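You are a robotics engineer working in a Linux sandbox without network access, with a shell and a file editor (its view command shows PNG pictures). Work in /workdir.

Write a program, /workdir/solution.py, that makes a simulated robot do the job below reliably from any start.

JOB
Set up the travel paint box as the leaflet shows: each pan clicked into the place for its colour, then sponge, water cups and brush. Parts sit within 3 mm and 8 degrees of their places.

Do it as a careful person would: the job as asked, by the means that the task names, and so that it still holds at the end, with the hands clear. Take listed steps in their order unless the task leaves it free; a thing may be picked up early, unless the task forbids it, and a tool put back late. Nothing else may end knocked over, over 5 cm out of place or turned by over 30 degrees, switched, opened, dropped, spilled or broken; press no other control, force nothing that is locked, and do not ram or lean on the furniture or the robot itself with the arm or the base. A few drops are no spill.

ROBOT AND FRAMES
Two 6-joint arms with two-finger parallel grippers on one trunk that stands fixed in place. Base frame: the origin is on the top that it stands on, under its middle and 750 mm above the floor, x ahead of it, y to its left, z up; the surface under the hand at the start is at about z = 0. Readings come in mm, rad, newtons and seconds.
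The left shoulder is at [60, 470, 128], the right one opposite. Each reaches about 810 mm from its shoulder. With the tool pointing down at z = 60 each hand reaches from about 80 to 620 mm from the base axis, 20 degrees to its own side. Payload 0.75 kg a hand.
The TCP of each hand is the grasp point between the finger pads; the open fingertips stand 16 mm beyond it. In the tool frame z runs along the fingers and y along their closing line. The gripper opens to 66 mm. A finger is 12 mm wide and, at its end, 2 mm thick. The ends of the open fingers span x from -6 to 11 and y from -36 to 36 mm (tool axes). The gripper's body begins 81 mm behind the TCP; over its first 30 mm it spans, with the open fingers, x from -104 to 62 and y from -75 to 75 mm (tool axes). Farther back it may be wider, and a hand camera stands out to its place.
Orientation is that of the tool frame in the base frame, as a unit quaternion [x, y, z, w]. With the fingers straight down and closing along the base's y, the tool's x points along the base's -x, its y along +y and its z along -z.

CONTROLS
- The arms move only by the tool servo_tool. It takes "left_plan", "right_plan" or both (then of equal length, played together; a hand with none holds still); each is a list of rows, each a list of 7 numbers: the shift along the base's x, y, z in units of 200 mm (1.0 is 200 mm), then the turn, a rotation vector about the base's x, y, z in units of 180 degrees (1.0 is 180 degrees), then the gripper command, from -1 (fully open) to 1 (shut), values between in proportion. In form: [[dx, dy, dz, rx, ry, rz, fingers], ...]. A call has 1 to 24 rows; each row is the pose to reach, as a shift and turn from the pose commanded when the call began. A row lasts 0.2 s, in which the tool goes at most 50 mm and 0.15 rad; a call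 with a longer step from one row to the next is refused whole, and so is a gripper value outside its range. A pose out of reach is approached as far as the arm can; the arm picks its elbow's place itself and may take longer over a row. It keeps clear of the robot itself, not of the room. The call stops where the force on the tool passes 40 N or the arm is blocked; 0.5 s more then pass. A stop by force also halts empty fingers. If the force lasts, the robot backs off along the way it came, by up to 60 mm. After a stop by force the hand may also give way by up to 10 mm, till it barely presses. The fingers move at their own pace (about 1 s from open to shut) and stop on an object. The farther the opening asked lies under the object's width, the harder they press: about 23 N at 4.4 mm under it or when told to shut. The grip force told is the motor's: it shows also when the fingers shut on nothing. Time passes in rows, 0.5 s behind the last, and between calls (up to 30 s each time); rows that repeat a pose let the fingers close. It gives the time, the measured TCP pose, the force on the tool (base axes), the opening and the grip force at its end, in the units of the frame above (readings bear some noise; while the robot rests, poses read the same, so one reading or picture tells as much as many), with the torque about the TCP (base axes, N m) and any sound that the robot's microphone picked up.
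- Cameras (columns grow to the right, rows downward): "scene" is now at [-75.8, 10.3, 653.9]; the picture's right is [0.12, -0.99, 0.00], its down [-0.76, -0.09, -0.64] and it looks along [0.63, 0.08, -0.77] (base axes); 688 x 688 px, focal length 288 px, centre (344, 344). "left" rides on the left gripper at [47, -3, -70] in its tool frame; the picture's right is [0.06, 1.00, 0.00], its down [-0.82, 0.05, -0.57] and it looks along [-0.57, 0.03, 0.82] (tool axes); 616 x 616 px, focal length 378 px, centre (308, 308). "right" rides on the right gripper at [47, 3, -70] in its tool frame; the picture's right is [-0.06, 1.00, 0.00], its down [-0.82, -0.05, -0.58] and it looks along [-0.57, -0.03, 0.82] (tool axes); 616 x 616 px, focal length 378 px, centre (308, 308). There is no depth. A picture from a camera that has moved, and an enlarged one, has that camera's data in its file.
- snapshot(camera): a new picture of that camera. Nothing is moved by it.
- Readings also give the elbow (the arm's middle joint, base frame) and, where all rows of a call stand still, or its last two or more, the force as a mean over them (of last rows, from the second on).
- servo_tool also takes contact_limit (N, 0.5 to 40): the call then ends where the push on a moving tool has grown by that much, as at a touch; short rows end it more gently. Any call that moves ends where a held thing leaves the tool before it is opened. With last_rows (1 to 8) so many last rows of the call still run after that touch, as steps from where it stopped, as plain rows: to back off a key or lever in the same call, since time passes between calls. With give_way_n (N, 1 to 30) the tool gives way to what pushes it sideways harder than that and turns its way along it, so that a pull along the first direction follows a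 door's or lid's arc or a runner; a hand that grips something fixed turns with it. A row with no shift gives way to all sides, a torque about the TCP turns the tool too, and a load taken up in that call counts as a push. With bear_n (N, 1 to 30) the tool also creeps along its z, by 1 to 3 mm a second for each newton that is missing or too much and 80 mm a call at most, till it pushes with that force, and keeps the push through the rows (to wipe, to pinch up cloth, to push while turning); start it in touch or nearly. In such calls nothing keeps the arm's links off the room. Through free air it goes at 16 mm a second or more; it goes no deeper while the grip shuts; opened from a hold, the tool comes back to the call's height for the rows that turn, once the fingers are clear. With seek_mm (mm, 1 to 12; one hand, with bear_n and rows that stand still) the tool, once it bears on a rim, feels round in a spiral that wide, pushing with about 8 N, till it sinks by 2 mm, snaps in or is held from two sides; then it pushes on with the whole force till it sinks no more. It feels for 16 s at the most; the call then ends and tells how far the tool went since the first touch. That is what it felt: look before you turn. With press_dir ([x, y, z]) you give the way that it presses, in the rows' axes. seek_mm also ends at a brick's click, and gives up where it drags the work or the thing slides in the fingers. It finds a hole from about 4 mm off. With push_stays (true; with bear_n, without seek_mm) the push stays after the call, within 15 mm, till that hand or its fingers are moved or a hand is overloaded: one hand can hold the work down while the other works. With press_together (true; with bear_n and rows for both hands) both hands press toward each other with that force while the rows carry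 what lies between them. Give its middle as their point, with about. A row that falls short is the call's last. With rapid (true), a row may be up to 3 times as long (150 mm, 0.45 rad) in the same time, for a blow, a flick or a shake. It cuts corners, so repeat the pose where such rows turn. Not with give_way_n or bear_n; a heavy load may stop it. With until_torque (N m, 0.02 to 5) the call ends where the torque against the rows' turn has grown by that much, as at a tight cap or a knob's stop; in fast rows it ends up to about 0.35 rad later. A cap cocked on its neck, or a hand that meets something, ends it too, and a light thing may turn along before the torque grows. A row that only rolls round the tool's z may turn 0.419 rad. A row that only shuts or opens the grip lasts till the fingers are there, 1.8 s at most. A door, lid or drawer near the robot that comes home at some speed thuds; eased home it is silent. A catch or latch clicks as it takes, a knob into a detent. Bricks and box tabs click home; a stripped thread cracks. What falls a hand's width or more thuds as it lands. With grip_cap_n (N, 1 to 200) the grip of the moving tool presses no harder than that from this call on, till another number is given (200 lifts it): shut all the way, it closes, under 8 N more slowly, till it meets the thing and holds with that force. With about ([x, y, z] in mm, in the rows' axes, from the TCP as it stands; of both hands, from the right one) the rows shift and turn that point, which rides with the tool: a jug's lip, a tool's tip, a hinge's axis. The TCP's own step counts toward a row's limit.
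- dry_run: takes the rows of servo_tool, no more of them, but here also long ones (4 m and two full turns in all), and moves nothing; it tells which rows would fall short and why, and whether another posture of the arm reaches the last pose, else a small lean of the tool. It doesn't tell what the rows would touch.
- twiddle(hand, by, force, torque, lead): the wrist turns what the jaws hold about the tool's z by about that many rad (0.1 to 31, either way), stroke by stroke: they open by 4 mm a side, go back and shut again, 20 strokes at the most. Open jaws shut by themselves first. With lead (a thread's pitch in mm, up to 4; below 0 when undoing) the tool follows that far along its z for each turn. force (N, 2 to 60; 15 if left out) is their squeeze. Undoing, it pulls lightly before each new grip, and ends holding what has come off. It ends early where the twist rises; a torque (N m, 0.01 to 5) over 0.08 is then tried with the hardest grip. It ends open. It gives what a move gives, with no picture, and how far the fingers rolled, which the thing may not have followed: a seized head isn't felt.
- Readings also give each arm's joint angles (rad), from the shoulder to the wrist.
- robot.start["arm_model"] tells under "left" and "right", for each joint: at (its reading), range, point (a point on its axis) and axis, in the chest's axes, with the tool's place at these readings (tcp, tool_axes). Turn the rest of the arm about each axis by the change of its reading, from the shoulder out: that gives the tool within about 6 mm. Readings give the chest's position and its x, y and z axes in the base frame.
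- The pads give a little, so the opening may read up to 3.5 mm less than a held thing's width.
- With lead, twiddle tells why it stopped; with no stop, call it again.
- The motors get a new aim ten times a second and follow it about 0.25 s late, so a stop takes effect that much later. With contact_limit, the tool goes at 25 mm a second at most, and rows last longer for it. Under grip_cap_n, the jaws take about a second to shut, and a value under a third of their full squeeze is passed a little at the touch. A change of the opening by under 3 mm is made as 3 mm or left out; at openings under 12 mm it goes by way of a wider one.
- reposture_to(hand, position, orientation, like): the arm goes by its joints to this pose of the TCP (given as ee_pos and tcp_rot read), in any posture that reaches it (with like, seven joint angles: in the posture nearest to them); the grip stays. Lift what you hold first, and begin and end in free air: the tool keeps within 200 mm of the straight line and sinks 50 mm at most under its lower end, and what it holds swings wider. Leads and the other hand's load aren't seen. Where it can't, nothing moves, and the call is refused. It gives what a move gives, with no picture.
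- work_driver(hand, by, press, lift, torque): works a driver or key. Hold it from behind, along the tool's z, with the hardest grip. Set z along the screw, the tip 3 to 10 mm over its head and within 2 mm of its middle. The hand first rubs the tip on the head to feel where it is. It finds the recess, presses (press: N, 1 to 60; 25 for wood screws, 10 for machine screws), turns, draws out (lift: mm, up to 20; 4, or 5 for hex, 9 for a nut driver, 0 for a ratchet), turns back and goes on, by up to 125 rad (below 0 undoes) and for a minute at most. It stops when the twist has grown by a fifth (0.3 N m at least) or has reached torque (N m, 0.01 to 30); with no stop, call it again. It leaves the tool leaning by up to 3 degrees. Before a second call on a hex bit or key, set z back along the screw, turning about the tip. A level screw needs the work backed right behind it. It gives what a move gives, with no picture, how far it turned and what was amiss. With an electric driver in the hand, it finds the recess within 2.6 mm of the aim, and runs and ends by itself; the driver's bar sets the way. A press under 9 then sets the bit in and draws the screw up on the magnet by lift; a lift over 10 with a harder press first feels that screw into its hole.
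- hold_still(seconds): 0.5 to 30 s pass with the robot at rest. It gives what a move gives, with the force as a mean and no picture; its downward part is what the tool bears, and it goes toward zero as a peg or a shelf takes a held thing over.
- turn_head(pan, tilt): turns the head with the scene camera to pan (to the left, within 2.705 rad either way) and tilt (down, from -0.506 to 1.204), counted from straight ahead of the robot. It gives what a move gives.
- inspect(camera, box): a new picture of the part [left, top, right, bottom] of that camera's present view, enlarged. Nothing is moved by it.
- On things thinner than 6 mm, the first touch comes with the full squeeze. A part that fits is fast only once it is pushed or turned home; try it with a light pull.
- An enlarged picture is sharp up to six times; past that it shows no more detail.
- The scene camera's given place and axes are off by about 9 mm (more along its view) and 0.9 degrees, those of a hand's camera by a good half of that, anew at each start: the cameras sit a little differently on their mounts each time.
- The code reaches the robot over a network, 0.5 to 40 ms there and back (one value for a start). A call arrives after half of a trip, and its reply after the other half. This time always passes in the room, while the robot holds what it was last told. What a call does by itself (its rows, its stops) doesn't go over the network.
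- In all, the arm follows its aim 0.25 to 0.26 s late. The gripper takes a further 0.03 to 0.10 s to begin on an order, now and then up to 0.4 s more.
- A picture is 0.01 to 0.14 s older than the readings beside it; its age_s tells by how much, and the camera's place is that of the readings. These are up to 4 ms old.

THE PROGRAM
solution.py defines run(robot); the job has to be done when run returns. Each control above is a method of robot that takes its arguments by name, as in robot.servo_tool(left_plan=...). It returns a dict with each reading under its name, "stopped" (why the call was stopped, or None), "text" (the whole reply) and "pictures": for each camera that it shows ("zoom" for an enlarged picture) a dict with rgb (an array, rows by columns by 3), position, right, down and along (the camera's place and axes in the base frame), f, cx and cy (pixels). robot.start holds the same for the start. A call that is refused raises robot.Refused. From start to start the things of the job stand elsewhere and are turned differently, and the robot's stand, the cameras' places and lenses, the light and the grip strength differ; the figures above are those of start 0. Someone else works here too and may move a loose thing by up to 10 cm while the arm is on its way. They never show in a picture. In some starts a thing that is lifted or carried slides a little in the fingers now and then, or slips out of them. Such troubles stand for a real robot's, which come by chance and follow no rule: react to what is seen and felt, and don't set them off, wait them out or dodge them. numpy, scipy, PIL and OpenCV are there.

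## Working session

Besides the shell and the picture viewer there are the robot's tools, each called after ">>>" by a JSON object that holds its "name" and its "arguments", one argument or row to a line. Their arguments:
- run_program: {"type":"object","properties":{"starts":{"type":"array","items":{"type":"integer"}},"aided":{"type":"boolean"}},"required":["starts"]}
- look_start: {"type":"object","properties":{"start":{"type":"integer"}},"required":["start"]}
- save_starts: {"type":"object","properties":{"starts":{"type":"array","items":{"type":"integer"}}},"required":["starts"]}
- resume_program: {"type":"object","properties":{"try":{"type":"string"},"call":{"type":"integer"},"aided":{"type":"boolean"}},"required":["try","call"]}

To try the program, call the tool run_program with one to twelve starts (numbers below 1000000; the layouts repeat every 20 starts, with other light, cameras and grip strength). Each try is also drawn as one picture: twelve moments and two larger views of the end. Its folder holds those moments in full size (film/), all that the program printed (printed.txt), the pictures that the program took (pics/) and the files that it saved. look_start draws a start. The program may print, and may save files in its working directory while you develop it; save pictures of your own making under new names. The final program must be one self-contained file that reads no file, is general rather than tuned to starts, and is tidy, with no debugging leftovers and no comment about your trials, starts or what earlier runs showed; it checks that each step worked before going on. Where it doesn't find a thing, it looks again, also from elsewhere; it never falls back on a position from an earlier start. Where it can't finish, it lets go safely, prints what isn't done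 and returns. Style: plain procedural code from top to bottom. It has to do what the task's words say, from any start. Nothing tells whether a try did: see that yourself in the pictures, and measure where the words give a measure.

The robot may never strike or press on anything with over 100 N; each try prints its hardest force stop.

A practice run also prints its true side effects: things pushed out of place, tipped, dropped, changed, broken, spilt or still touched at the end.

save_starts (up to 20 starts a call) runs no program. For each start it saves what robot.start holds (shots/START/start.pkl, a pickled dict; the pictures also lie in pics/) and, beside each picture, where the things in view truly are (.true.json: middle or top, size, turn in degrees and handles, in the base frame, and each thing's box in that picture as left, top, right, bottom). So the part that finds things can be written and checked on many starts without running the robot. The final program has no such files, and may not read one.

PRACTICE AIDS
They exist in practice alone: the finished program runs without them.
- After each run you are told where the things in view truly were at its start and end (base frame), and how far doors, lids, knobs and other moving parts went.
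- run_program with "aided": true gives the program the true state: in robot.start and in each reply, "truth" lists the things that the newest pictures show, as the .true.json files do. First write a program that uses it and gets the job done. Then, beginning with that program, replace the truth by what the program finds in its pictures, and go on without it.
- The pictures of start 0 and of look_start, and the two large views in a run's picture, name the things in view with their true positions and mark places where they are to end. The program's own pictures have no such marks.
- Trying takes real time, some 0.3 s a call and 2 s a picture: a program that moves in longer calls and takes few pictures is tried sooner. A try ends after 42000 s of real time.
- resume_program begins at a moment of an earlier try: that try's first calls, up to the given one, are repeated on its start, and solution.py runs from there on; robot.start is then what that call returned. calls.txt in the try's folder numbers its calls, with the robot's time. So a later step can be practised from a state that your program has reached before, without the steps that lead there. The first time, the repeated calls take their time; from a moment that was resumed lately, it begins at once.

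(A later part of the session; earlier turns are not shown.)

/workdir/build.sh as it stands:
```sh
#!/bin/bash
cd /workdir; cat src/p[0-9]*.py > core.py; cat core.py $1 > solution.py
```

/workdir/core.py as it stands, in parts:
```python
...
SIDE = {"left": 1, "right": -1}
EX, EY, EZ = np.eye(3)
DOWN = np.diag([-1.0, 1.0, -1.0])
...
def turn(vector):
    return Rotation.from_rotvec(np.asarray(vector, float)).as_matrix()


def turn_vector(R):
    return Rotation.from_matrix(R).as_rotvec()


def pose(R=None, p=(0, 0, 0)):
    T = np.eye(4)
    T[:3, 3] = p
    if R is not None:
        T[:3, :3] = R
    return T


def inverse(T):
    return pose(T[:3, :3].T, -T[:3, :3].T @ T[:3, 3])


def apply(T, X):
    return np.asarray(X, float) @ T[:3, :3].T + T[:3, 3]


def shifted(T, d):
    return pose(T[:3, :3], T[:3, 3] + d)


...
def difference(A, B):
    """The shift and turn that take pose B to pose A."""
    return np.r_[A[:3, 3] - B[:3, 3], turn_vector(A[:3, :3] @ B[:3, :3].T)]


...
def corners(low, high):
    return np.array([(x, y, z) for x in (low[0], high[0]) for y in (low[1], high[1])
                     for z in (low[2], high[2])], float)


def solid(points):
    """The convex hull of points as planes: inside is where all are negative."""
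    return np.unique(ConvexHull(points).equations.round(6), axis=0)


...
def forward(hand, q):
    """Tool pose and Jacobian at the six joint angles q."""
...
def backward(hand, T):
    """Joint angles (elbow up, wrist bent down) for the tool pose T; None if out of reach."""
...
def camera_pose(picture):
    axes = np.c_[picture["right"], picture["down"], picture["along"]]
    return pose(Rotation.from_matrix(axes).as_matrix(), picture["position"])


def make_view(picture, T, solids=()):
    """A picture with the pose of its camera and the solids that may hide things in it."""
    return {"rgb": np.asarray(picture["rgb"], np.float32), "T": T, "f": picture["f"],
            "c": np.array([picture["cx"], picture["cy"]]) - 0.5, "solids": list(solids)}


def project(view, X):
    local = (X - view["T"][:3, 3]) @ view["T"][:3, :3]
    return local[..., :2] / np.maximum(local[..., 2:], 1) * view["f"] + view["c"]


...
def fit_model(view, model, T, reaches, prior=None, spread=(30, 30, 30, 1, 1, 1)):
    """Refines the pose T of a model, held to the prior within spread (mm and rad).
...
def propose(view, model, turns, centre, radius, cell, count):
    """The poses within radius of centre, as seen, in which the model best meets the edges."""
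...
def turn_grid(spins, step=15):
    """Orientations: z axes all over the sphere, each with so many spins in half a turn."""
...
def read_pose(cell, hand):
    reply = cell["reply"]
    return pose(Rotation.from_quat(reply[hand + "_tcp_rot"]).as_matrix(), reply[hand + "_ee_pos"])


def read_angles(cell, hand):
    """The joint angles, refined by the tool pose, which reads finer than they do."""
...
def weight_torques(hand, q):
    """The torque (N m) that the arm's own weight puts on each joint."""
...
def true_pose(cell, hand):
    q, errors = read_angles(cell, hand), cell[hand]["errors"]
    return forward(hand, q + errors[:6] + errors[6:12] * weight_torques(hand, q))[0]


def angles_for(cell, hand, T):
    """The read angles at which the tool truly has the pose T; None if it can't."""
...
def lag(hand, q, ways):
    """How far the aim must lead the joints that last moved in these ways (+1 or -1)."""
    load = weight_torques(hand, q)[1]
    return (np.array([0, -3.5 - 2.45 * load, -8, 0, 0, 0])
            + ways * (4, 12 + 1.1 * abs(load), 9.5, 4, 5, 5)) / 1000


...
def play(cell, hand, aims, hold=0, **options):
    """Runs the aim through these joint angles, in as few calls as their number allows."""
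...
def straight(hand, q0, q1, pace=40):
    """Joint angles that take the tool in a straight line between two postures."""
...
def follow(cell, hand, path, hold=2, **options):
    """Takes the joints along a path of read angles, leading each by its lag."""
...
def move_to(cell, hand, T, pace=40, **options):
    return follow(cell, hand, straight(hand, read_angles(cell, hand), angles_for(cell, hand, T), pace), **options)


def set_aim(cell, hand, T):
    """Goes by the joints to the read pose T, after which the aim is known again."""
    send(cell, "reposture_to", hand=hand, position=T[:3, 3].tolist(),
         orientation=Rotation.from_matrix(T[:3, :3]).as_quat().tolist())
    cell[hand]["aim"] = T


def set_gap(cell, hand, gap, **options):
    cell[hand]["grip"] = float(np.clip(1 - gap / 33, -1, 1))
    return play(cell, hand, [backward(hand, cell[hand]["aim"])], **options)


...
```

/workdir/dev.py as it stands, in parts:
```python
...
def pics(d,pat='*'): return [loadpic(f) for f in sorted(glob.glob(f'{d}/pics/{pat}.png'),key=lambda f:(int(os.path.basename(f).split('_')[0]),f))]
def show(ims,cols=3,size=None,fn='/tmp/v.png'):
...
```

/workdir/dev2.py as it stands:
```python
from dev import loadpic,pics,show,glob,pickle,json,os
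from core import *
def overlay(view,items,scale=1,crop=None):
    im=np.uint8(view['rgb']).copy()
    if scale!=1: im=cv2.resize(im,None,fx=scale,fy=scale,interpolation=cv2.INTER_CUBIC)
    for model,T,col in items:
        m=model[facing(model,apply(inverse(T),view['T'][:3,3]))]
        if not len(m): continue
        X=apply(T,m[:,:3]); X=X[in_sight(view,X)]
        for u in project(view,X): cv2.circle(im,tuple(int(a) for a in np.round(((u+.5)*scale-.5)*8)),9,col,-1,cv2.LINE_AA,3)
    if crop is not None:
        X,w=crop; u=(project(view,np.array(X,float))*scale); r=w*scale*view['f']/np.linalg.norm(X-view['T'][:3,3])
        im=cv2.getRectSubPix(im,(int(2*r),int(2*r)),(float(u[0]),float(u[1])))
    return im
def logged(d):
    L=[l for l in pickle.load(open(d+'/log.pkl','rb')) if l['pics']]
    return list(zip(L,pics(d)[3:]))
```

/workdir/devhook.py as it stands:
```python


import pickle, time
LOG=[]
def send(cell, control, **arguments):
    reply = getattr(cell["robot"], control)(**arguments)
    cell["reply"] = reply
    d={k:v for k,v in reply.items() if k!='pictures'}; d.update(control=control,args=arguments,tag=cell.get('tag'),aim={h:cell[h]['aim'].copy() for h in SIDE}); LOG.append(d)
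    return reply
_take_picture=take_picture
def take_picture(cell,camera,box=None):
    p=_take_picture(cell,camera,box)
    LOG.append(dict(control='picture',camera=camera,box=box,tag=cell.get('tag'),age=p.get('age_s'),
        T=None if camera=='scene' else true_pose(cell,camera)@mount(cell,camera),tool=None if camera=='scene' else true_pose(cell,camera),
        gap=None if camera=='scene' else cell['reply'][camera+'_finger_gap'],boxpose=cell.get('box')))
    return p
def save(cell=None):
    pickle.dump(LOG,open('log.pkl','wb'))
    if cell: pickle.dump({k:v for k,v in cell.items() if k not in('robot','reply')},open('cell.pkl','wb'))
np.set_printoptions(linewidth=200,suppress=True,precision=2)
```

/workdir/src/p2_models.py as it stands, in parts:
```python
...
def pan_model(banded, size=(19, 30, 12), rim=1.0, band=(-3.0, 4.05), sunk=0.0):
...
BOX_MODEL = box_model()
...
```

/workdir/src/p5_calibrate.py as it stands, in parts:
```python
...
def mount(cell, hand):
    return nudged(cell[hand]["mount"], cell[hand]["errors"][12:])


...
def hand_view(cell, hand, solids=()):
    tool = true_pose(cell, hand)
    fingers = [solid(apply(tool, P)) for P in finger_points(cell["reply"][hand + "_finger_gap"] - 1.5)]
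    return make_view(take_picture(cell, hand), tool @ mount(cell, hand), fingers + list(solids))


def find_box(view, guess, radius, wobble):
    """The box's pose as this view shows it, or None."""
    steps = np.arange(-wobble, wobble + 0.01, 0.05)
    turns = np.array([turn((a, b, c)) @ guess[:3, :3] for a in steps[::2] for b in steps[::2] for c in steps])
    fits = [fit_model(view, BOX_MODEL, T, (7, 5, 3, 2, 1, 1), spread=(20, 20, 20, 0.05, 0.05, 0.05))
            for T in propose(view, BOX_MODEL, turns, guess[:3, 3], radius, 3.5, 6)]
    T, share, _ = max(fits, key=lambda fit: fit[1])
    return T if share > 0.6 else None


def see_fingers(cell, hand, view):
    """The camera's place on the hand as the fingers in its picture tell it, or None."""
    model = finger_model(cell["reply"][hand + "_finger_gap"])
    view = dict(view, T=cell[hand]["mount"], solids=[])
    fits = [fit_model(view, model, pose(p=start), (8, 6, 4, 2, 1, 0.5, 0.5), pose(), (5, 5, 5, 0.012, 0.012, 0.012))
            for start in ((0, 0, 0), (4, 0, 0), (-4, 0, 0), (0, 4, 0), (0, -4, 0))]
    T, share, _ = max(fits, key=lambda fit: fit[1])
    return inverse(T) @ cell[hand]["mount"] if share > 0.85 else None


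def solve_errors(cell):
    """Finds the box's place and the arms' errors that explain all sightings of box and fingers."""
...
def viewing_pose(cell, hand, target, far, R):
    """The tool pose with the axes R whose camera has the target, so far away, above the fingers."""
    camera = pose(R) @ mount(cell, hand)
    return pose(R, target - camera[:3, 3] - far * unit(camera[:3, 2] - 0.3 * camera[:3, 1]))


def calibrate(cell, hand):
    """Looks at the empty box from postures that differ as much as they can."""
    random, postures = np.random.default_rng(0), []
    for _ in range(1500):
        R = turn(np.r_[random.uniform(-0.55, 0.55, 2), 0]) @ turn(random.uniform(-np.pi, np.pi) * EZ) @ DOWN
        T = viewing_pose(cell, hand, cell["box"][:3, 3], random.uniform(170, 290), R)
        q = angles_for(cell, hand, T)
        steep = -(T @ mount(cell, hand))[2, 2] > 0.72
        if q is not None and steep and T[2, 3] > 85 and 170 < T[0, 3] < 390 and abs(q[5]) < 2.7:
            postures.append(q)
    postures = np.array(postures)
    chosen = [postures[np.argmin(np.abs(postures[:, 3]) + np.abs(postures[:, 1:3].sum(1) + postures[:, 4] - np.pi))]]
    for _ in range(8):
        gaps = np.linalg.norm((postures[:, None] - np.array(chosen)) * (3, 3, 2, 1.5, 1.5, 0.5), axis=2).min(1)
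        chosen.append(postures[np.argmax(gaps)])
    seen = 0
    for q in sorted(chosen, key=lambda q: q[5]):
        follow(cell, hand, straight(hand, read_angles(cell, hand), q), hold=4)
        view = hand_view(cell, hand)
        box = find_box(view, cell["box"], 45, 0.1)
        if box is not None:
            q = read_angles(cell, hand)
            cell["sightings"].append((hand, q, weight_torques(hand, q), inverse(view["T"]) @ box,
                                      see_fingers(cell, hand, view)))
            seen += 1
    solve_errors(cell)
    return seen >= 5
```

View /tmp/v.png

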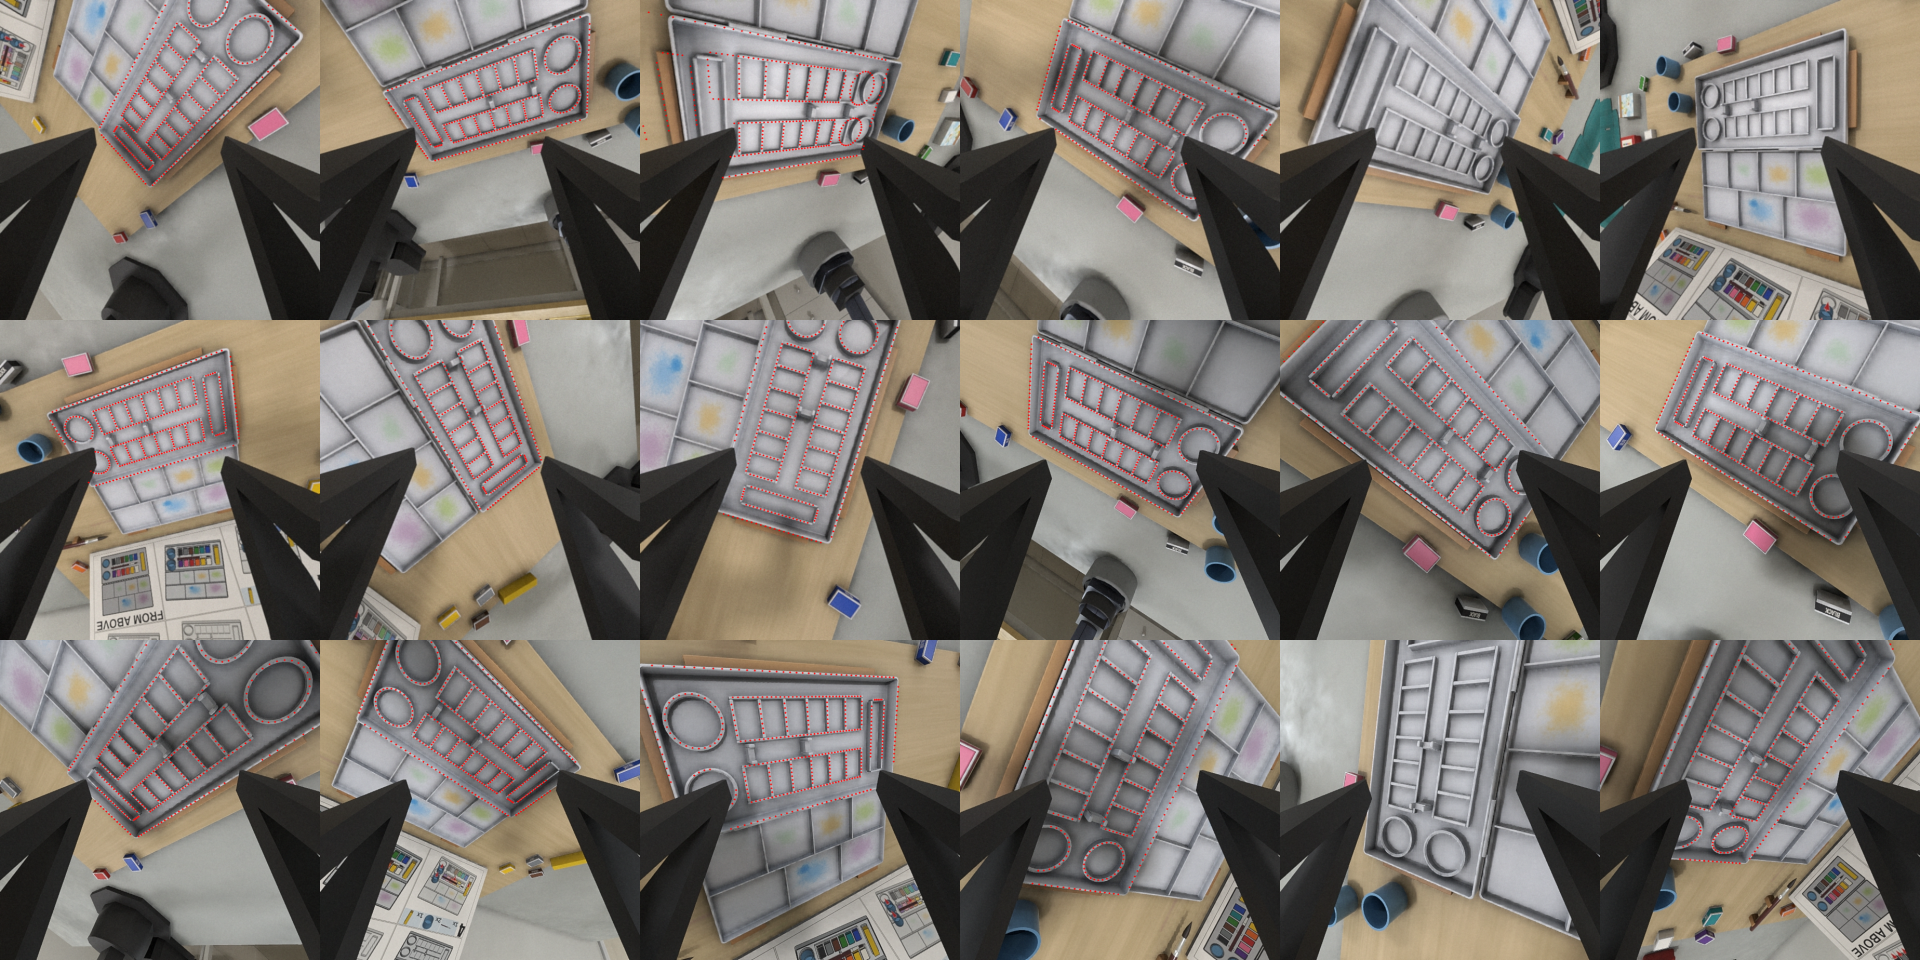

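```bash
cd /workdir && cat > devsetup.py <<'E'
def set_up(robot):
    cell=dict(robot=robot,reply=robot.start,sightings=[])
    for h in SIDE:
        cell[h]=dict(aim=read_pose(cell,h),grip=-1.,ways=np.zeros(6),errors=np.zeros(18))
        cell[h]['mount']=inverse(read_pose(cell,h))@camera_pose(robot.start['pictures'][h])
    return cell
def park(cell,h):
    move_to(cell,h,pose(DOWN,[300,540*SIDE[h],280]))
E
cat > exp.py <<'E'
def run(robot):
    cell=set_up(robot)
    for h in SIDE:
        park(cell,h); set_aim(cell,h,pose(DOWN,[300,540*SIDE[h],280]))
    rng=np.random.default_rng(3); out=[]; h='left'
    for i in range(10):
        T=pose(turn(np.pi/2*EZ)@DOWN,[rng.choice([265,319]),rng.uniform(20,200),80])
        q=angles_for(cell,h,T); qu=angles_for(cell,h,shifted(T,[0,0,15])); rec={}
        def err(): return read_angles(cell,h)-q
        move_to(cell,h,shifted(T,[rng.uniform(-80,80),rng.uniform(0,100),50]))
        move_to(cell,h,shifted(T,[0,0,50]))
        move_to(cell,h,T,pace=15); rec['first']=err()
        play(cell,h,[backward(h,cell[h]['aim'])],hold=8); rec['wait']=err()
        b=-err()
        for k in range(3):
            follow(cell,h,straight(h,read_angles(cell,h),qu+b,10)+straight(h,qu+b,q+b,5)); rec['re%d'%k]=err(); b=b-0.7*err()
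        for k in range(3):
            follow(cell,h,[q]); rec['direct%d'%k]=err()
        for k in range(3):
            play(cell,h,[backward(h,cell[h]['aim'])-err()],hold=2); rec['add%d'%k]=err()
        b=np.zeros(6)
        for k in range(3):
            aims=[]
            for n,a in enumerate([2,1.7,1.45,1.25,1.1,1.,.9,.8]): aims+= [q+b+lag(h,q,np.ones(6)*a*(-1)**n)]*2
            play(cell,h,aims+[q+b+lag(h,q,np.zeros(6))],hold=2); rec['dither%d'%k]=err(); b=b-.7*err()
        cell[h]['ways']=np.zeros(6)
        out.append((q,rec))
    pickle.dump(out,open('out.pkl','wb')); save()
E
./build.sh "devhook.py devsetup.py exp.py"
```

```text
(no output)
```

>>> {"name": "run_program", "arguments": {
  "starts": [9]
}}

```text
start 9: the program ran to its end; ended at 340 s after 164 calls; force stops 0; side effects: none; picture: runs/010_start9/film.png
truly, at the start (base frame, mm): firm sponge block middle [467.0, 221.0, 23.0], turned 135.0 degrees; small water cup middle [425.0, -182.0, 27.0], turned -173.0 degrees; small water cup middle [196.0, -231.0, 27.0], turned -56.0 degrees; short travel brush middle [466.0, -222.0, 28.0], turned -90.0 degrees; white full pan middle [257.0, -239.0, 19.0], turned -98.0 degrees; yellow full pan middle [331.0, 176.0, 19.0], turned -175.0 degrees; orange full pan middle [201.0, -31.0, 19.0], turned 163.0 degrees; red full pan middle [173.0, 297.0, 10.0], turned 175.0 degrees; pink full pan middle [302.0, 294.0, 19.0], turned 38.0 degrees; purple full pan middle [220.0, -178.0, 19.0], turned -27.0 degrees; blue full pan middle [420.0, 152.0, 19.0], turned -59.0 degrees; teal full pan middle [429.0, -268.0, 19.0], turned -99.0 degrees; green full pan middle [406.0, -310.0, 19.0], turned 106.0 degrees; brown full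 pan middle [208.0, 233.0, 19.0], turned 177.0 degrees; grey full pan middle [450.0, 286.0, 19.0], turned -165.0 degrees; black full pan middle [361.0, -202.0, 19.0], turned 91.0 degrees
truly, at the end (base frame, mm): small water cup middle [425.0, -182.0, 27.0], turned -173.0 degrees; small water cup middle [196.0, -231.0, 27.0], turned -56.0 degrees; short travel brush middle [466.0, -222.0, 28.0], turned -90.0 degrees; white full pan middle [257.0, -239.0, 19.0], turned -98.0 degrees; yellow full pan middle [331.0, 176.0, 19.0], turned -175.0 degrees; orange full pan middle [201.0, -31.0, 19.0], turned 163.0 degrees; red full pan middle [173.0, 297.0, 10.0], turned 175.0 degrees; pink full pan middle [302.0, 294.0, 19.0], turned 38.0 degrees; purple full pan middle [220.0, -178.0, 19.0], turned -27.0 degrees; blue full pan middle [420.0, 152.0, 19.0], turned -59.0 degrees; teal full pan middle [429.0, -268.0, 19.0], turned -99.0 degrees; green full pan middle [406.0, -310.0, 19.0], turned 106.0 degrees; brown full pan middle [208.0, 233.0, 19.0], turned 177.0 degrees; grey full pan middle [450.0, 286.0, 19.0], turned -165.0 degrees; black full pan middle [361.0, -202.0, 19.0], turned 91.0 degrees; travel paint box middle [292.0, -10.0, 22.0], turned -90.0 degrees
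```

```bash
cd /workdir && cat > an5.py <<'E'
from dev2 import *
import sys
out=pickle.load(open(sys.argv[1]+'/out.pkl','rb'))
for k in out[0][1]:
    E=np.array([r[k] for q,r in out]); X=np.array([forward('left',q)[1][:3]@r[k] for q,r in out])
    print('%8s'%k,'mean',E.mean(0)*1000,'std',E.std(0)*1000,'xyz rms',np.sqrt((X**2).mean(0)))
for k in out[0][1]: print('%8s'%k,out[0][1][k]*1000,out[1][1][k]*1000)
E
python3 an5.py runs/010_start9
```

```text
   first mean [ 1.12  1.33  0.38  1.49 -0.83 -0.54] std [2.11 1.56 2.01 3.72 3.22 4.29] xyz rms [0.95 0.7  0.98]
    wait mean [ 1.43  2.05  1.76  0.76 -1.17  0.1 ] std [2.4  2.15 2.81 4.36 3.73 4.1 ] xyz rms [1.12 0.63 1.52]
     re0 mean [-1.8  -0.06 -0.51 -1.84 -0.36  1.02] std [4.02 1.84 3.36 7.64 5.66 7.46] xyz rms [1.92 1.06 0.94]
     re1 mean [ 0.92  0.58 -1.28 -0.48  0.57 -0.8 ] std [3.71 3.55 5.27 4.97 4.65 5.74] xyz rms [1.62 0.64 0.81]
     re2 mean [ 0.49 -0.21 -0.29  0.79 -0.8   0.31] std [4.76 2.32 3.38 5.22 3.8  7.43] xyz rms [1.71 1.03 0.76]
 direct0 mean [ 1.86  2.73 -0.78 -1.53 -0.81  3.37] std [1.63 1.92 4.95 4.59 4.05 5.01] xyz rms [0.89 0.73 1.28]
 direct1 mean [ 0.08  0.93 -0.57 -0.76  2.16  1.13] std [1.42 2.17 6.31 2.98 3.26 2.59] xyz rms [1.08 1.48 1.42]
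 direct2 mean [-1.04 -0.19 -1.56  1.37 -0.81 -0.78] std [1.69 2.65 3.67 2.59 3.55 3.11] xyz rms [0.86 0.87 1.08]
    add0 mean [-0.72 -0.92 -1.08 -0.47 -1.85  0.88] std [1.25 3.17 5.4  2.79 3.88 3.8 ] xyz rms [1.2  1.1  1.53]
    add1 mean [-1.   -2.06  0.18 -0.84 -2.07 -0.73] std [1.07 3.33 3.76 4.22 3.26 3.84] xyz rms [1.01 1.14 1.61]
    add2 mean [-0.56 -2.35  0.56 -0.37  0.03 -1.54] std [1.54 3.41 3.63 2.25 2.34 3.39] xyz rms [0.61 0.78 1.55]
 dither0 mean [ 0.44  0.03 -2.53 -1.68 -0.45  0.28] std [2.71 4.26 6.67 1.64 4.12 2.73] xyz rms [1.2  1.48 1.55]
 dither1 mean [-0.74  1.1  -2.42  0.49 -1.66 -1.38] std [2.08 4.27 7.07 2.15 6.05 3.78] xyz rms [1.07 1.28 1.09]
 dither2 mean [ 0.23 -0.04 -0.12  0.27  0.65 -1.45] std [2.5  4.79 5.88 2.68 3.27 5.3 ] xyz rms [0.93 1.36 1.13]
   first [-0.96  2.53 -0.41  5.43  2.86  3.18] [ 0.38 -0.84  4.89  1.27 -6.61 -2.82]
    wait [-2.21  2.94  1.35  7.91  2.21  1.22] [ 0.78 -1.91  9.11  1.27 -9.75 -2.43]
     re0 [  5.26  -1.78   3.05 -12.46  -8.84  -2.51] [ 1.49  2.71  2.8  -4.46  0.29  9.86]
     re1 [-3.29  4.26 -6.12  2.49  3.36  7.33] [ -3.35   2.98 -10.88   4.62   8.45  -7.48]
     re2 [ 5.94 -0.75 -1.17 -4.98 -1.12 -3.98] [ 4.6  -1.13 -0.55 -4.64  1.16  7.34]
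 direct0 [-1.72  2.03  0.78  6.56 -2.15 -3.57] [-0.75  2.64  0.82  2.67 -2.25  1.3 ]
 direct1 [-1.8   0.35  6.39 -2.25  1.94  4.49] [-1.67 -2.54  6.   -6.46  2.98 -1.22]
 direct2 [-2.62 -2.87 -0.38  6.1   1.98 -7.14] [-2.73  1.74 -3.24  1.84 -5.5  -0.43]
    add0 [ -1.28  -2.23 -10.1   -3.85   4.96   5.43] [-1.91  4.51 -7.52  2.53 -2.11  0.2 ]
    add1 [ 0.91 -4.45 -3.61 -4.77 -3.21  3.65] [-0.75  3.62 -1.52 -0.7  -3.99 -3.38]
    add2 [ 0.07 -3.79 -0.92  3.17 -0.05 -3.64] [ 0.2   3.32 -0.99  0.14  4.    0.16]
 dither0 [-3.42 -8.32 10.8   1.15 -6.81 -6.58] [-2.66  8.31 -5.18 -0.57  1.3  -1.08]
 dither1 [  1.5   11.87 -16.82  -1.57   7.34   4.76] [  1.67  -3.76   1.79  -0.32 -10.68   4.59]
 dither2 [ 0.45  3.04 -3.37 -0.46 -1.63  1.99] [ 0.33 -6.79  0.18  2.54  1.51 -7.46]
```

```bash
cd /workdir
python3 - <<'E'
s=open('src/p5_calibrate.py').read()
a=s.index('def find_box'); b=s.index('def see_fingers')
s=s[:a]+'''def refit_box(view, T, reaches=(4, 3, 2, 1, 1)):
    return fit_model(view, BOX_MODEL, T, reaches, spread=(20, 20, 20, 0.05, 0.05, 0.05))


def find_box(view, guess, radius, wobble):
    """The box's pose as this view shows it, or None."""
    steps = np.arange(-wobble, wobble + 0.01, 0.05)
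    turns = np.array([turn((a, b, c)) @ guess[:3, :3] for a in steps for b in steps for c in steps])
    starts = propose(view, BOX_MODEL, turns, guess[:3, 3], radius, 3.5, 6) + [guess]
    T = max((refit_box(view, T, (9, 7, 5, 3, 2, 1)) for T in starts), key=lambda fit: fit[1])[0]
    T, share, _ = max((refit_box(view, shifted(T, T[:3, 1] * 23 * k), (7, 5, 3, 2, 1, 1)) for k in (-1, 0, 1)),
                      key=lambda fit: fit[1])
    return T if share > 0.6 else None


'''+s[b:]
a=s.index('    seen = 0')
s=s[:a]+'''    shots, earlier = [], cell["sightings"]
    for q in sorted(chosen, key=lambda q: q[5]):
        follow(cell, hand, straight(hand, read_angles(cell, hand), q), hold=4)
        view = hand_view(cell, hand)
        shots.append((read_angles(cell, hand), view, see_fingers(cell, hand, view)))
    for search in (True, False):
        cell["sightings"], errors = list(earlier), cell[hand]["errors"]
        for q, view, fingers in shots:
            load = weight_torques(hand, q)
            camera = forward(hand, q + errors[:6] + errors[6:12] * load)[0] @ mount(cell, hand)
            guess = view["T"] @ inverse(camera) @ cell["box"]
            box, share, _ = (find_box(view, guess, 45, 0.1), 1, 0) if search else refit_box(view, guess)
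            if box is not None and share > 0.6:
                cell["sightings"].append((hand, q, load, inverse(view["T"]) @ box, fingers))
        solve_errors(cell)
    return len(cell["sightings"]) - len(earlier) >= 5
'''
open('src/p5_calibrate.py','w').write(s)
E
cat >> devsetup.py <<'E'
def begin(robot,hands=('left',)):
    cell=set_up(robot)
    for h in SIDE:
        park(cell,h); set_aim(cell,h,pose(DOWN,[300,540*SIDE[h],280]))
    p=take_picture(cell,'scene'); v=make_view(p,camera_pose(p))
    u=project(v,np.array([292,60,18.])); p=take_picture(cell,'scene',np.r_[u-110,u+110]); v=make_view(p,camera_pose(p))
    B=find_box(v,pose(p=(292,60,18)),130,.1)
    cell['box']=cell['box_guess']=pose(turn(turn_vector(B[:3,:3])[2]*EZ),np.r_[B[:2,3],18])
    for h in hands:
        ok=calibrate(cell,h); park(cell,h)
        print(h,ok,len(cell['sightings']),cell[h]['errors']*np.r_[[57]*6,[1000]*6,1,1,1,57,57,57])
    m=solve_errors(cell)
    print('box',difference(cell['box'],pose())*[1,1,1,57,57,57],'rms',np.sqrt((m[36:]**2).mean()),np.abs(m[36:]).max())
    return cell
def D(A,B): return difference(A,B)*[1,1,1,57.3,57.3,57.3]
def tell(cell,h,what):
    r=cell['reply']; extra=[l for l in r['text'].split('\n') if not l.startswith(('left_','right_','time','chest','head'))]
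    print('  ',what,'F',r[h+'_wrist_force'],'gap',r[h+'_finger_gap'],r[h+'_finger_force'],extra)
E
cat > exp.py <<'E'
PAN=pan_model(True)
def see_pan(view,T):
    far=np.linalg.norm(T[:3,3]-view['T'][:3,3])
    fits=[fit_model(view,PAN,P,(3.2,2,1.1,.6)) for P in propose(view,PAN,turn_grid(14),T[:3,3],12,1.6,10)+[T]]
    return max(fits,key=lambda f:(f[1]-.45)*f[2])
def run(robot):
    cell=begin(robot); h='left'
    pans=[t for t in robot.start['truth']['things'] if 'pan' in t['name'] and t['tilt']==0 and t['centre'][1]>0 and t['centre'][0]<470]
    slots=[(27.2,-30.2),(27.2,15.8),(27.2,38.8),(-27.2,-30.2),(-27.2,-7.2),(27.2,-7.2)]
    # close-ups of the rests
    for yaw,dx in ((0,0),(np.pi/2,0),(-np.pi/2,0),(2.6,0)):
        c=apply(cell['box'],[0,-30,0]); T=viewing_pose(cell,h,c,150,turn(yaw*EZ)@DOWN)
        move_to(cell,h,shifted(T,[0,0,40])); move_to(cell,h,T,hold=4); cell['tag']='rests'
        v=hand_view(cell,h); u=project(v,c); take_picture(cell,h,np.r_[u-130,u+130]); move_to(cell,h,shifted(T,[0,0,40]))
    for n,(t,(sx,sy)) in enumerate(zip(pans,slots)):
        cell['tag']=t['name']; print(t['name'],t['centre'],t['yaw'])
        P=pose(turn(np.radians(t['yaw'])*EZ),t['centre'])
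        def grasp(P):
            c=[P@pose(turn(a*EZ)@DOWN,[0,0,1])@pose(p=(-4,0,-16)) for a in (0,np.pi)]
            c=[(abs(angles_for(cell,h,G)[5]),i) for i,G in enumerate(c) if angles_for(cell,h,G) is not None]
            return P@pose(turn(min(c)[1]*np.pi*EZ)@DOWN,[0,0,1])@pose(p=(-4,0,-16))
        G=grasp(P); cell[h]['grip']=1-48/33
        move_to(cell,h,shifted(G,[0,0,70])); move_to(cell,h,shifted(G,[0,0,35]),pace=15,hold=3)
        v=hand_view(cell,h); P2,q,L=see_pan(v,P); print('   seen',D(P2,P),round(q,2))
        G=grasp(P2); move_to(cell,h,G,pace=10); print('   at',D(true_pose(cell,h),G)); 
        set_gap(cell,h,0); tell(cell,h,'shut'); inhand=inverse(true_pose(cell,h))@P2
        move_to(cell,h,shifted(G,[0,0,60]),pace=15); tell(cell,h,'lift')
        S=cell['box']@pose(p=(sx,sy,3.))
        if (S@inverse(inhand))[1,0]<0: S=S@pose(turn(np.pi*EZ))
        move_to(cell,h,shifted(S@inverse(inhand),[0,0,50])); move_to(cell,h,shifted(S@inverse(inhand),[0,0,14]),pace=10,hold=3)
        v=hand_view(cell,h); tool=true_pose(cell,h)
        P3,q,L=fit_model(v,PAN,tool@inhand,(3,2,1,.6,.4)); print('   in hand',D(inverse(tool)@P3,inhand),round(q,2),(inverse(tool)@P3)[:3,3]); inhand=inverse(tool)@P3
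        v['solids'].append(solid(apply(P3,corners((-9.5,-15,-6),(9.5,15,6)))))
        B,q,L=refit_box(v,cell['box']); print('   box',D(B,cell['box']),round(q,2))
        S=B@inverse(cell['box'])@S
        S=S@pose(turn(np.pi/2*EZ)) if False else S
        def rel(): return D(inverse(S)@true_pose(cell,h)@inhand,pose())
        move_to(cell,h,shifted(S@inverse(inhand),[0,0,5]),pace=5); print('   above',rel())
        if n%2==0:
            for k in range(4):
                move_to(cell,h,shifted(S@inverse(inhand),[0,0,1-4*k]),pace=3); tell(cell,h,'down %d'%k); print('       ',rel())
            play(cell,h,[backward(h,cell[h]['aim'])],hold=12,bear_n=28); tell(cell,h,'bear'); print('       ',rel())
        else:
            move_to(cell,h,shifted(S@inverse(inhand),[0,0,1]),pace=3); tell(cell,h,'down'); print('       ',rel())
            play(cell,h,[backward(h,cell[h]['aim'])],hold=2,bear_n=28,seek_mm=4); tell(cell,h,'seek'); print('       ',rel())
        v=hand_view(cell,h)
        set_gap(cell,h,35); tell(cell,h,'open'); print('       ',rel())
        send(cell,'servo_tool',left_plan=[[0,0,z/200,0,0,0,cell[h]['grip']] for z in (15,30,50,80,110)])
        set_aim(cell,h,read_pose(cell,h)); v=hand_view(cell,h)
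        B,q,L=refit_box(v,cell['box']); P4,q4,L=fit_model(v,PAN,S,(3,2,1,.6,.4)); print('   end',D(inverse(B)@P4,inverse(B)@S),(inverse(B)@P4)[:3,3],round(q4,2))
    park(cell,h); save(cell)
E
sed -i 's/S=cell\[.box.\]@pose(p=(sx,sy,3.))/S=cell["box"]@pose(turn(np.pi\/2*EZ),(sx,sy,3.))/' exp.py
python3 - <<'E'
import pickle
L=pickle.load(open('/workdir/runs/007_start0/log.pkl','rb'))
t=[l['truth'] for l in L if 'truth' in l][0]; print(type(t), str(t)[:300])
E
./build.sh "devhook.py devsetup.py exp.py"
```

```text
<class 'list'> [{'name': 'firm sponge block', 'centre': [478.0, 361.0, 23.0], 'size': [16.0, 76.0, 20.0], 'yaw': -134.0, 'tilt': 0, 'foot_top_z': [13.0, 33.0]}, {'name': 'small water cup', 'centre': [397.0, -95.0, 27.0], 'size': [34.0, 34.0, 29.0], 'yaw': -90.0, 'tilt': 0, 'foot_top_z': [13.0, 42.0]}, {'name': 'sm
```

```bash
cd /workdir && sed -i "s/robot.start\['truth'\]\['things'\]/robot.start['truth']/" exp.py && ./build.sh "devhook.py devsetup.py exp.py"
```

```text
(no output)
```

>>> {"name": "run_program", "arguments": {
  "starts": [2],
  "aided": true
}}

```text
start 2: the program ran to its end; ended at 273 s after 146 calls; force stops 0; side effects: none; picture: runs/011_start2/film.png
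truly, at the start (base frame, mm): firm sponge block middle [367.0, 395.0, 23.0], turned 68.0 degrees; small water cup middle [199.0, -102.0, 27.0], turned -96.0 degrees; small water cup middle [268.0, -70.0, 27.0], turned 75.0 degrees; short travel brush middle [466.0, -122.0, 28.0], turned -90.0 degrees; white full pan middle [318.0, -196.0, 19.0], turned 6.0 degrees; yellow full pan middle [480.0, 328.0, 19.0], turned -98.0 degrees; orange full pan middle [544.0, -161.0, 19.0], turned 118.0 degrees; red full pan middle [203.0, 368.0, 19.0], turned -18.0 degrees; pink full pan middle [195.0, 37.0, 19.0], turned -6.0 degrees; purple full pan middle [386.0, -209.0, 19.0], turned -127.0 degrees; blue full pan middle [196.0, 267.0, 19.0], turned 73.0 degrees; teal full pan middle [370.0, -150.0, 19.0], turned 3.0 degrees; green full pan middle [205.0, -209.0, 19.0], turned -116.0 degrees; brown full pan middle [451.0, 391.0, 19.0], turned 67.0 degrees; grey full pan middle [420.0, 348.0, 19.0], turned -97.0 degrees; black full pan middle [175.0, -53.0, 10.0], turned 145.0 degrees
truly, at the end (base frame, mm): firm sponge block middle [368.0, 396.0, 23.0], turned 67.0 degrees; small water cup middle [200.0, -101.0, 27.0], turned -96.0 degrees; small water cup middle [269.0, -69.0, 27.0], turned 75.0 degrees; short travel brush middle [467.0, -122.0, 28.0], turned -90.0 degrees; white full pan middle [318.0, -195.0, 19.0], turned 6.0 degrees; yellow full pan middle [481.0, 328.0, 19.0], turned -98.0 degrees; orange full pan middle [544.0, -161.0, 19.0], turned 118.0 degrees; red full pan middle [321.0, 62.0, 21.0], turned -90.0 degrees; pink full pan middle [321.0, 108.0, 21.0], turned -90.0 degrees; purple full pan middle [386.0, -208.0, 19.0], turned -127.0 degrees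; blue full pan middle [321.0, 131.0, 21.0], turned 90.0 degrees; teal full pan middle [370.0, -149.0, 19.0], turned 3.0 degrees; green full pan middle [205.0, -208.0, 19.0], turned -116.0 degrees; brown full pan middle [267.0, 63.0, 21.0], turned -90.0 degrees; grey full pan middle [266.0, 86.0, 21.0], turned -90.0 degrees; black full pan middle [175.0, -53.0, 10.0], turned 145.0 degrees
ints allow a turn about the tool's z of: [4.363, -1.745]"]
   lift F [-0.6, 0.5, -3.6] gap 28.8 29.9 ["left joints allow a turn about the tool's z of: [4.363, -1.745]"]
   in hand [-0.32  0.31  0.   -0.17 -0.43 -0.48] 0.92 [ 4.25 -0.02 15.45]
   box [ 2.24  0.56  0.62 -0.37 -0.76 -0.14] 0.63
   above [ 0.13  0.75  4.   -0.13  0.05  0.  ]
   down F [-0.8, 0.8, 15.2] gap 28.8 29.9 ["left joints allow a turn about the tool's z of: [2.443, -3.491]"]
        [ 0.87  1.02  3.23  0.12 -0.19  0.17]
   seek F [0.0, -3.2, 14.6] gap 28.8 30.4 ["left joints allow a turn about the tool's z of: [2.443, -3.491]", 'the left tool went since the first touch: [-3.2, 2.5, -3.5]']
        [-1.68 -2.47 -0.28 -0.72  0.11 -1.29]
   open F [-0.2, -4.0, 12.5] gap 34.7 0.0 ["left joints allow a turn about the tool's z of: [2.443, -3.491]"]
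        [-1.93 -1.76 -0.52 -0.73 -0.06 -1.53]
   end [ -0.82  -1.47  -7.54 -11.04  -5.5    0.68] [-26.51 -32.73  -4.14] 0.79
grey full pan [420.0, 348.0, 19.0] -97.0
   seen [  -4.22    3.36   -0.4     0.46    1.51 -178.76] 0.9
   at [ 0.18 -0.13 -0.4  -0.04  0.02 -0.35]
   shut F [0.2, -0.5, 9.3] gap 28.8 30.2 ["left joints allow a turn about the tool's z of: [1.571, -4.363]"]
   lift F [0.2, 0.2, -3.3] gap 28.8 30.0 ["left joints allow a turn about the tool's z of: [1.571, -4.363]"]
   in hand [ 0.54 -0.09 -0.39  0.55 -0.31  0.26] 0.94 [ 4.5  -0.15 15.04]
   box [ 1.21  1.57  1.22 -0.35 -0.36 -0.26] 0.68
   above [-0.04  0.14  3.16  0.09 -0.04  0.26]
   down 0 F [0.4, 0.5, 9.0] gap 28.8 29.9 ["left joints allow a turn about the tool's z of: [2.443, -3.491]"]
        [-0.71 -0.25  2.6  -0.31  0.04 -0.3 ]
   down 1 F [-2.0, 2.9, 17.9] gap 28.8 29.9 ["left joints allow a turn about the tool's z of: [2.443, -3.491]"]
        [-1.    0.04  1.49 -0.06  0.29 -0.22]
   down 2 F [-2.8, 3.7, 21.6] gap 28.8 30.5 ["left joints allow a turn about the tool's z of: [2.443, -3.491]"]
        [-0.88  0.08  1.37 -0.23  0.28 -0.21]
   down 3 F [-4.8, 7.6, 23.7] gap 28.8 30.3 ["left joints allow a turn about the tool's z of: [2.443, -3.491]"]
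        [-0.97  0.    1.17 -0.47  0.69 -0.13]
   bear F [-7.2, 9.5, 29.2] gap 28.8 29.9 ["left joints allow a turn about the tool's z of: [2.443, -3.491]"]
        [-1.   -0.07  1.17 -0.39  0.77 -0.13]
   open F [-8.0, 8.0, 28.9] gap 33.6 0.0 ["left joints allow a turn about the tool's z of: [2.443, -3.491]"]
        [-2.16  0.44  0.84 -0.33  0.99  1.17]
   end [-0.    0.52 -1.65 -0.91  4.5  -0.98] [-27.73  -6.63   2.84] 0.82
```

```bash
cd /workdir && sed 's/"left joints allow[^"]*"//' runs/011_start2/printed.txt | head -60; python3 -c "
from dev import *
P=pics('runs/011_start2'); print([os.path.basename(p['fn']) for p in P])
Z=[p['rgb'] for p in P if 'zoom' in p['fn']][1:]
show(Z+[P[-3]['rgb'],P[-1]['rgb']],3)"
```

```text
left True 9 [-1.03 -0.04  0.07  1.13  1.98  2.07  0.   -0.53  0.13  3.48  1.97  0.    5.36  0.31 -3.19  0.44  0.54 -0.46]
box [289.88  91.46  18.     0.     0.     0.91] rms 0.45076673728262107 1.6615109156750314
red full pan [203.0, 368.0, 19.0] -18.0
   seen [  -5.96   -0.07   -1.64   -1.49    0.43 -179.43] 0.9
   at [-0.57 -1.13  0.03 -0.09  0.05  0.2 ]
   shut F [2.0, 1.2, 11.0] gap 28.8 29.9 []
   lift F [0.3, -0.4, -2.4] gap 28.8 29.9 []
   in hand [-0.04 -1.59 -0.39 -0.11 -0.49 -0.5 ] 0.85 [ 3.49 -0.13 16.33]
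   box [-0.37  0.17  1.08 -0.36 -0.24 -0.01] 0.8
   above [ 0.15 -0.4   3.11 -0.23 -0.02 -0.12]
   down 0 F [0.7, -0.9, 1.1] gap 28.8 30.0 []
        [-0.36 -0.58  0.01 -0.15  0.06 -0.11]
   down 1 F [0.3, -1.1, 15.0] gap 28.8 30.0 []
        [-0.68 -0.7  -0.81 -0.23  0.14 -0.03]
   down 2 F [-1.2, 2.4, 18.6] gap 28.8 29.7 []
        [-1.15 -1.03 -0.86 -0.31  0.39 -0.03]
   down 3 F [-3.2, 3.1, 21.1] gap 28.8 29.5 []
        [-1.1  -1.11 -1.02 -0.55  0.63 -0.02]
   bear F [-7.3, 10.6, 28.8] gap 28.8 30.0 []
        [-1.43 -1.58 -2.27 -0.46  1.04 -0.02]
   open F [-3.7, 6.4, 32.1] gap 35.8 2.7 []
        [-1.71 -4.72 -2.16 -0.6   1.55 -0.34]
   end [ 0.69  0.31 -1.73  1.03 -0.66 -0.09] [ 27.8  -30.37   1.79] 0.79
pink full pan [195.0, 37.0, 19.0] -6.0
   seen [  -1.66   -0.85    0.04   -0.25    0.82 -178.9 ] 0.92
   at [-2.16 -0.64 -0.66  0.06  0.13  0.04]
   shut F [0.9, -2.8, 11.1] gap 28.8 30.7 []
   lift F [-0.4, 1.1, -2.5] gap 28.8 29.5 []
   in hand [-0.15 -1.37  0.02  0.31  0.03 -0.41] 0.89 [ 1.71 -0.12 15.64]
   box [-0.19  0.49  0.83 -0.27 -0.37 -0.08] 0.75
   above [ 0.47 -0.92  4.74  0.14 -0.16 -0.14]
   down F [0.6, -0.6, 1.6] gap 28.8 30.5 []
        [-0.16 -0.17 -0.16  0.05 -0.25 -0.12]
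   seek F [-0.4, -6.5, 9.4] gap 28.8 29.7 [, 'the left tool went since the first touch: [4.0, 1.6, -0.5]']
        [ 1.36 -4.15 -0.61  0.24  0.43  0.04]
   open F [0.4, -6.5, 7.1] gap 35.0 0.2 []
        [ 3.21 -5.55 -0.74  0.16  0.51  0.12]
   end [  2.35  -3.23 -10.5  -12.72  11.63  -2.05] [25.65 11.71 -6.91] 0.71
blue full pan [196.0, 267.0, 19.0] 73.0
   seen [-2.8   0.75 -1.1   0.73  0.01  0.38] 0.9
   at [ 0.03 -0.34 -0.3   0.18 -0.2  -0.01]
   shut F [0.0, 0.1, 10.3] gap 28.8 30.1 []
   lift F [0.0, 0.7, -3.2] gap 28.8 29.9 []
   in hand [-0.19  0.03 -0.31 -0.65 -0.36 -0.33] 0.93 [ 4.05  0.01 16.2 ]
   box [ 3.68  1.09  1.19 -0.31 -0.34 -0.12] 0.78
   above [0.52 0.31 2.88 0.13 0.05 0.13]
   down 0 F [-0.9, -1.4, 2.2] gap 28.8 29.3 []
        [ 0.87 -0.5   0.51  0.12 -0.11 -0.11]
   down 1 F [-1.1, 2.8, 17.4] gap 28.8 30.1 []
        [ 0.45 -0.55 -0.75 -0.38 -0.12  0.31]
   down 2 F [-1.9, 4.7, 14.2] gap 28.8 29.7 []
        [ 0.18 -0.58 -0.9  -0.46  0.12  0.23]
   down 3 F [-2.6, 6.4, 22.3] gap 28.8 30.2 []
        [-0.29 -0.61 -0.94 -0.53  0.37  0.23]
   bear F [-5.5, 7.5, 27.5] gap 28.8 30.2 []
        [-1.75 -0.55 -1.93 -0.6   0.94  0.16]
   open F [-1.3, 5.7, 27.6] gap 35.3 1.5 []
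        [-1.8  -2.88 -2.1  -0.91  1.12 -0.41]
   end [-0.76 -0.48 -1.15 -1.06  0.    0.22] [28.2  38.85  2.4 ] 0.62
brown full pan [451.0, 391.0, 19.0] 67.0
['000_left.png', '000_right.png', '000_scene.png', '006_scene.png', '007_zoom.png', '011_left.png', '014_left.png', '016_left.png', '019_left.png', '021_left.png', '025_left.png', '027_left.png', '030_left.png', '032_left.png', '038_left.png', '039_zoom.png', '044_left.png', '045_zoom.png', '051_left.png', '052_zoom.png', '057_left.png', '058_zoom.png', '065_left.png', '072_left.png', '080_left.png', '085_left.png', '088_left.png', '096_left.png', '101_left.png', '105_left.png', '108_left.png', '115_left.png', '123_left.png', '128_left.png', '133_left.png', '141_left.png', '146_left.png', '150_left.png', '153_left.png', '160_left.png', '168_left.png', '172_left.png']
```

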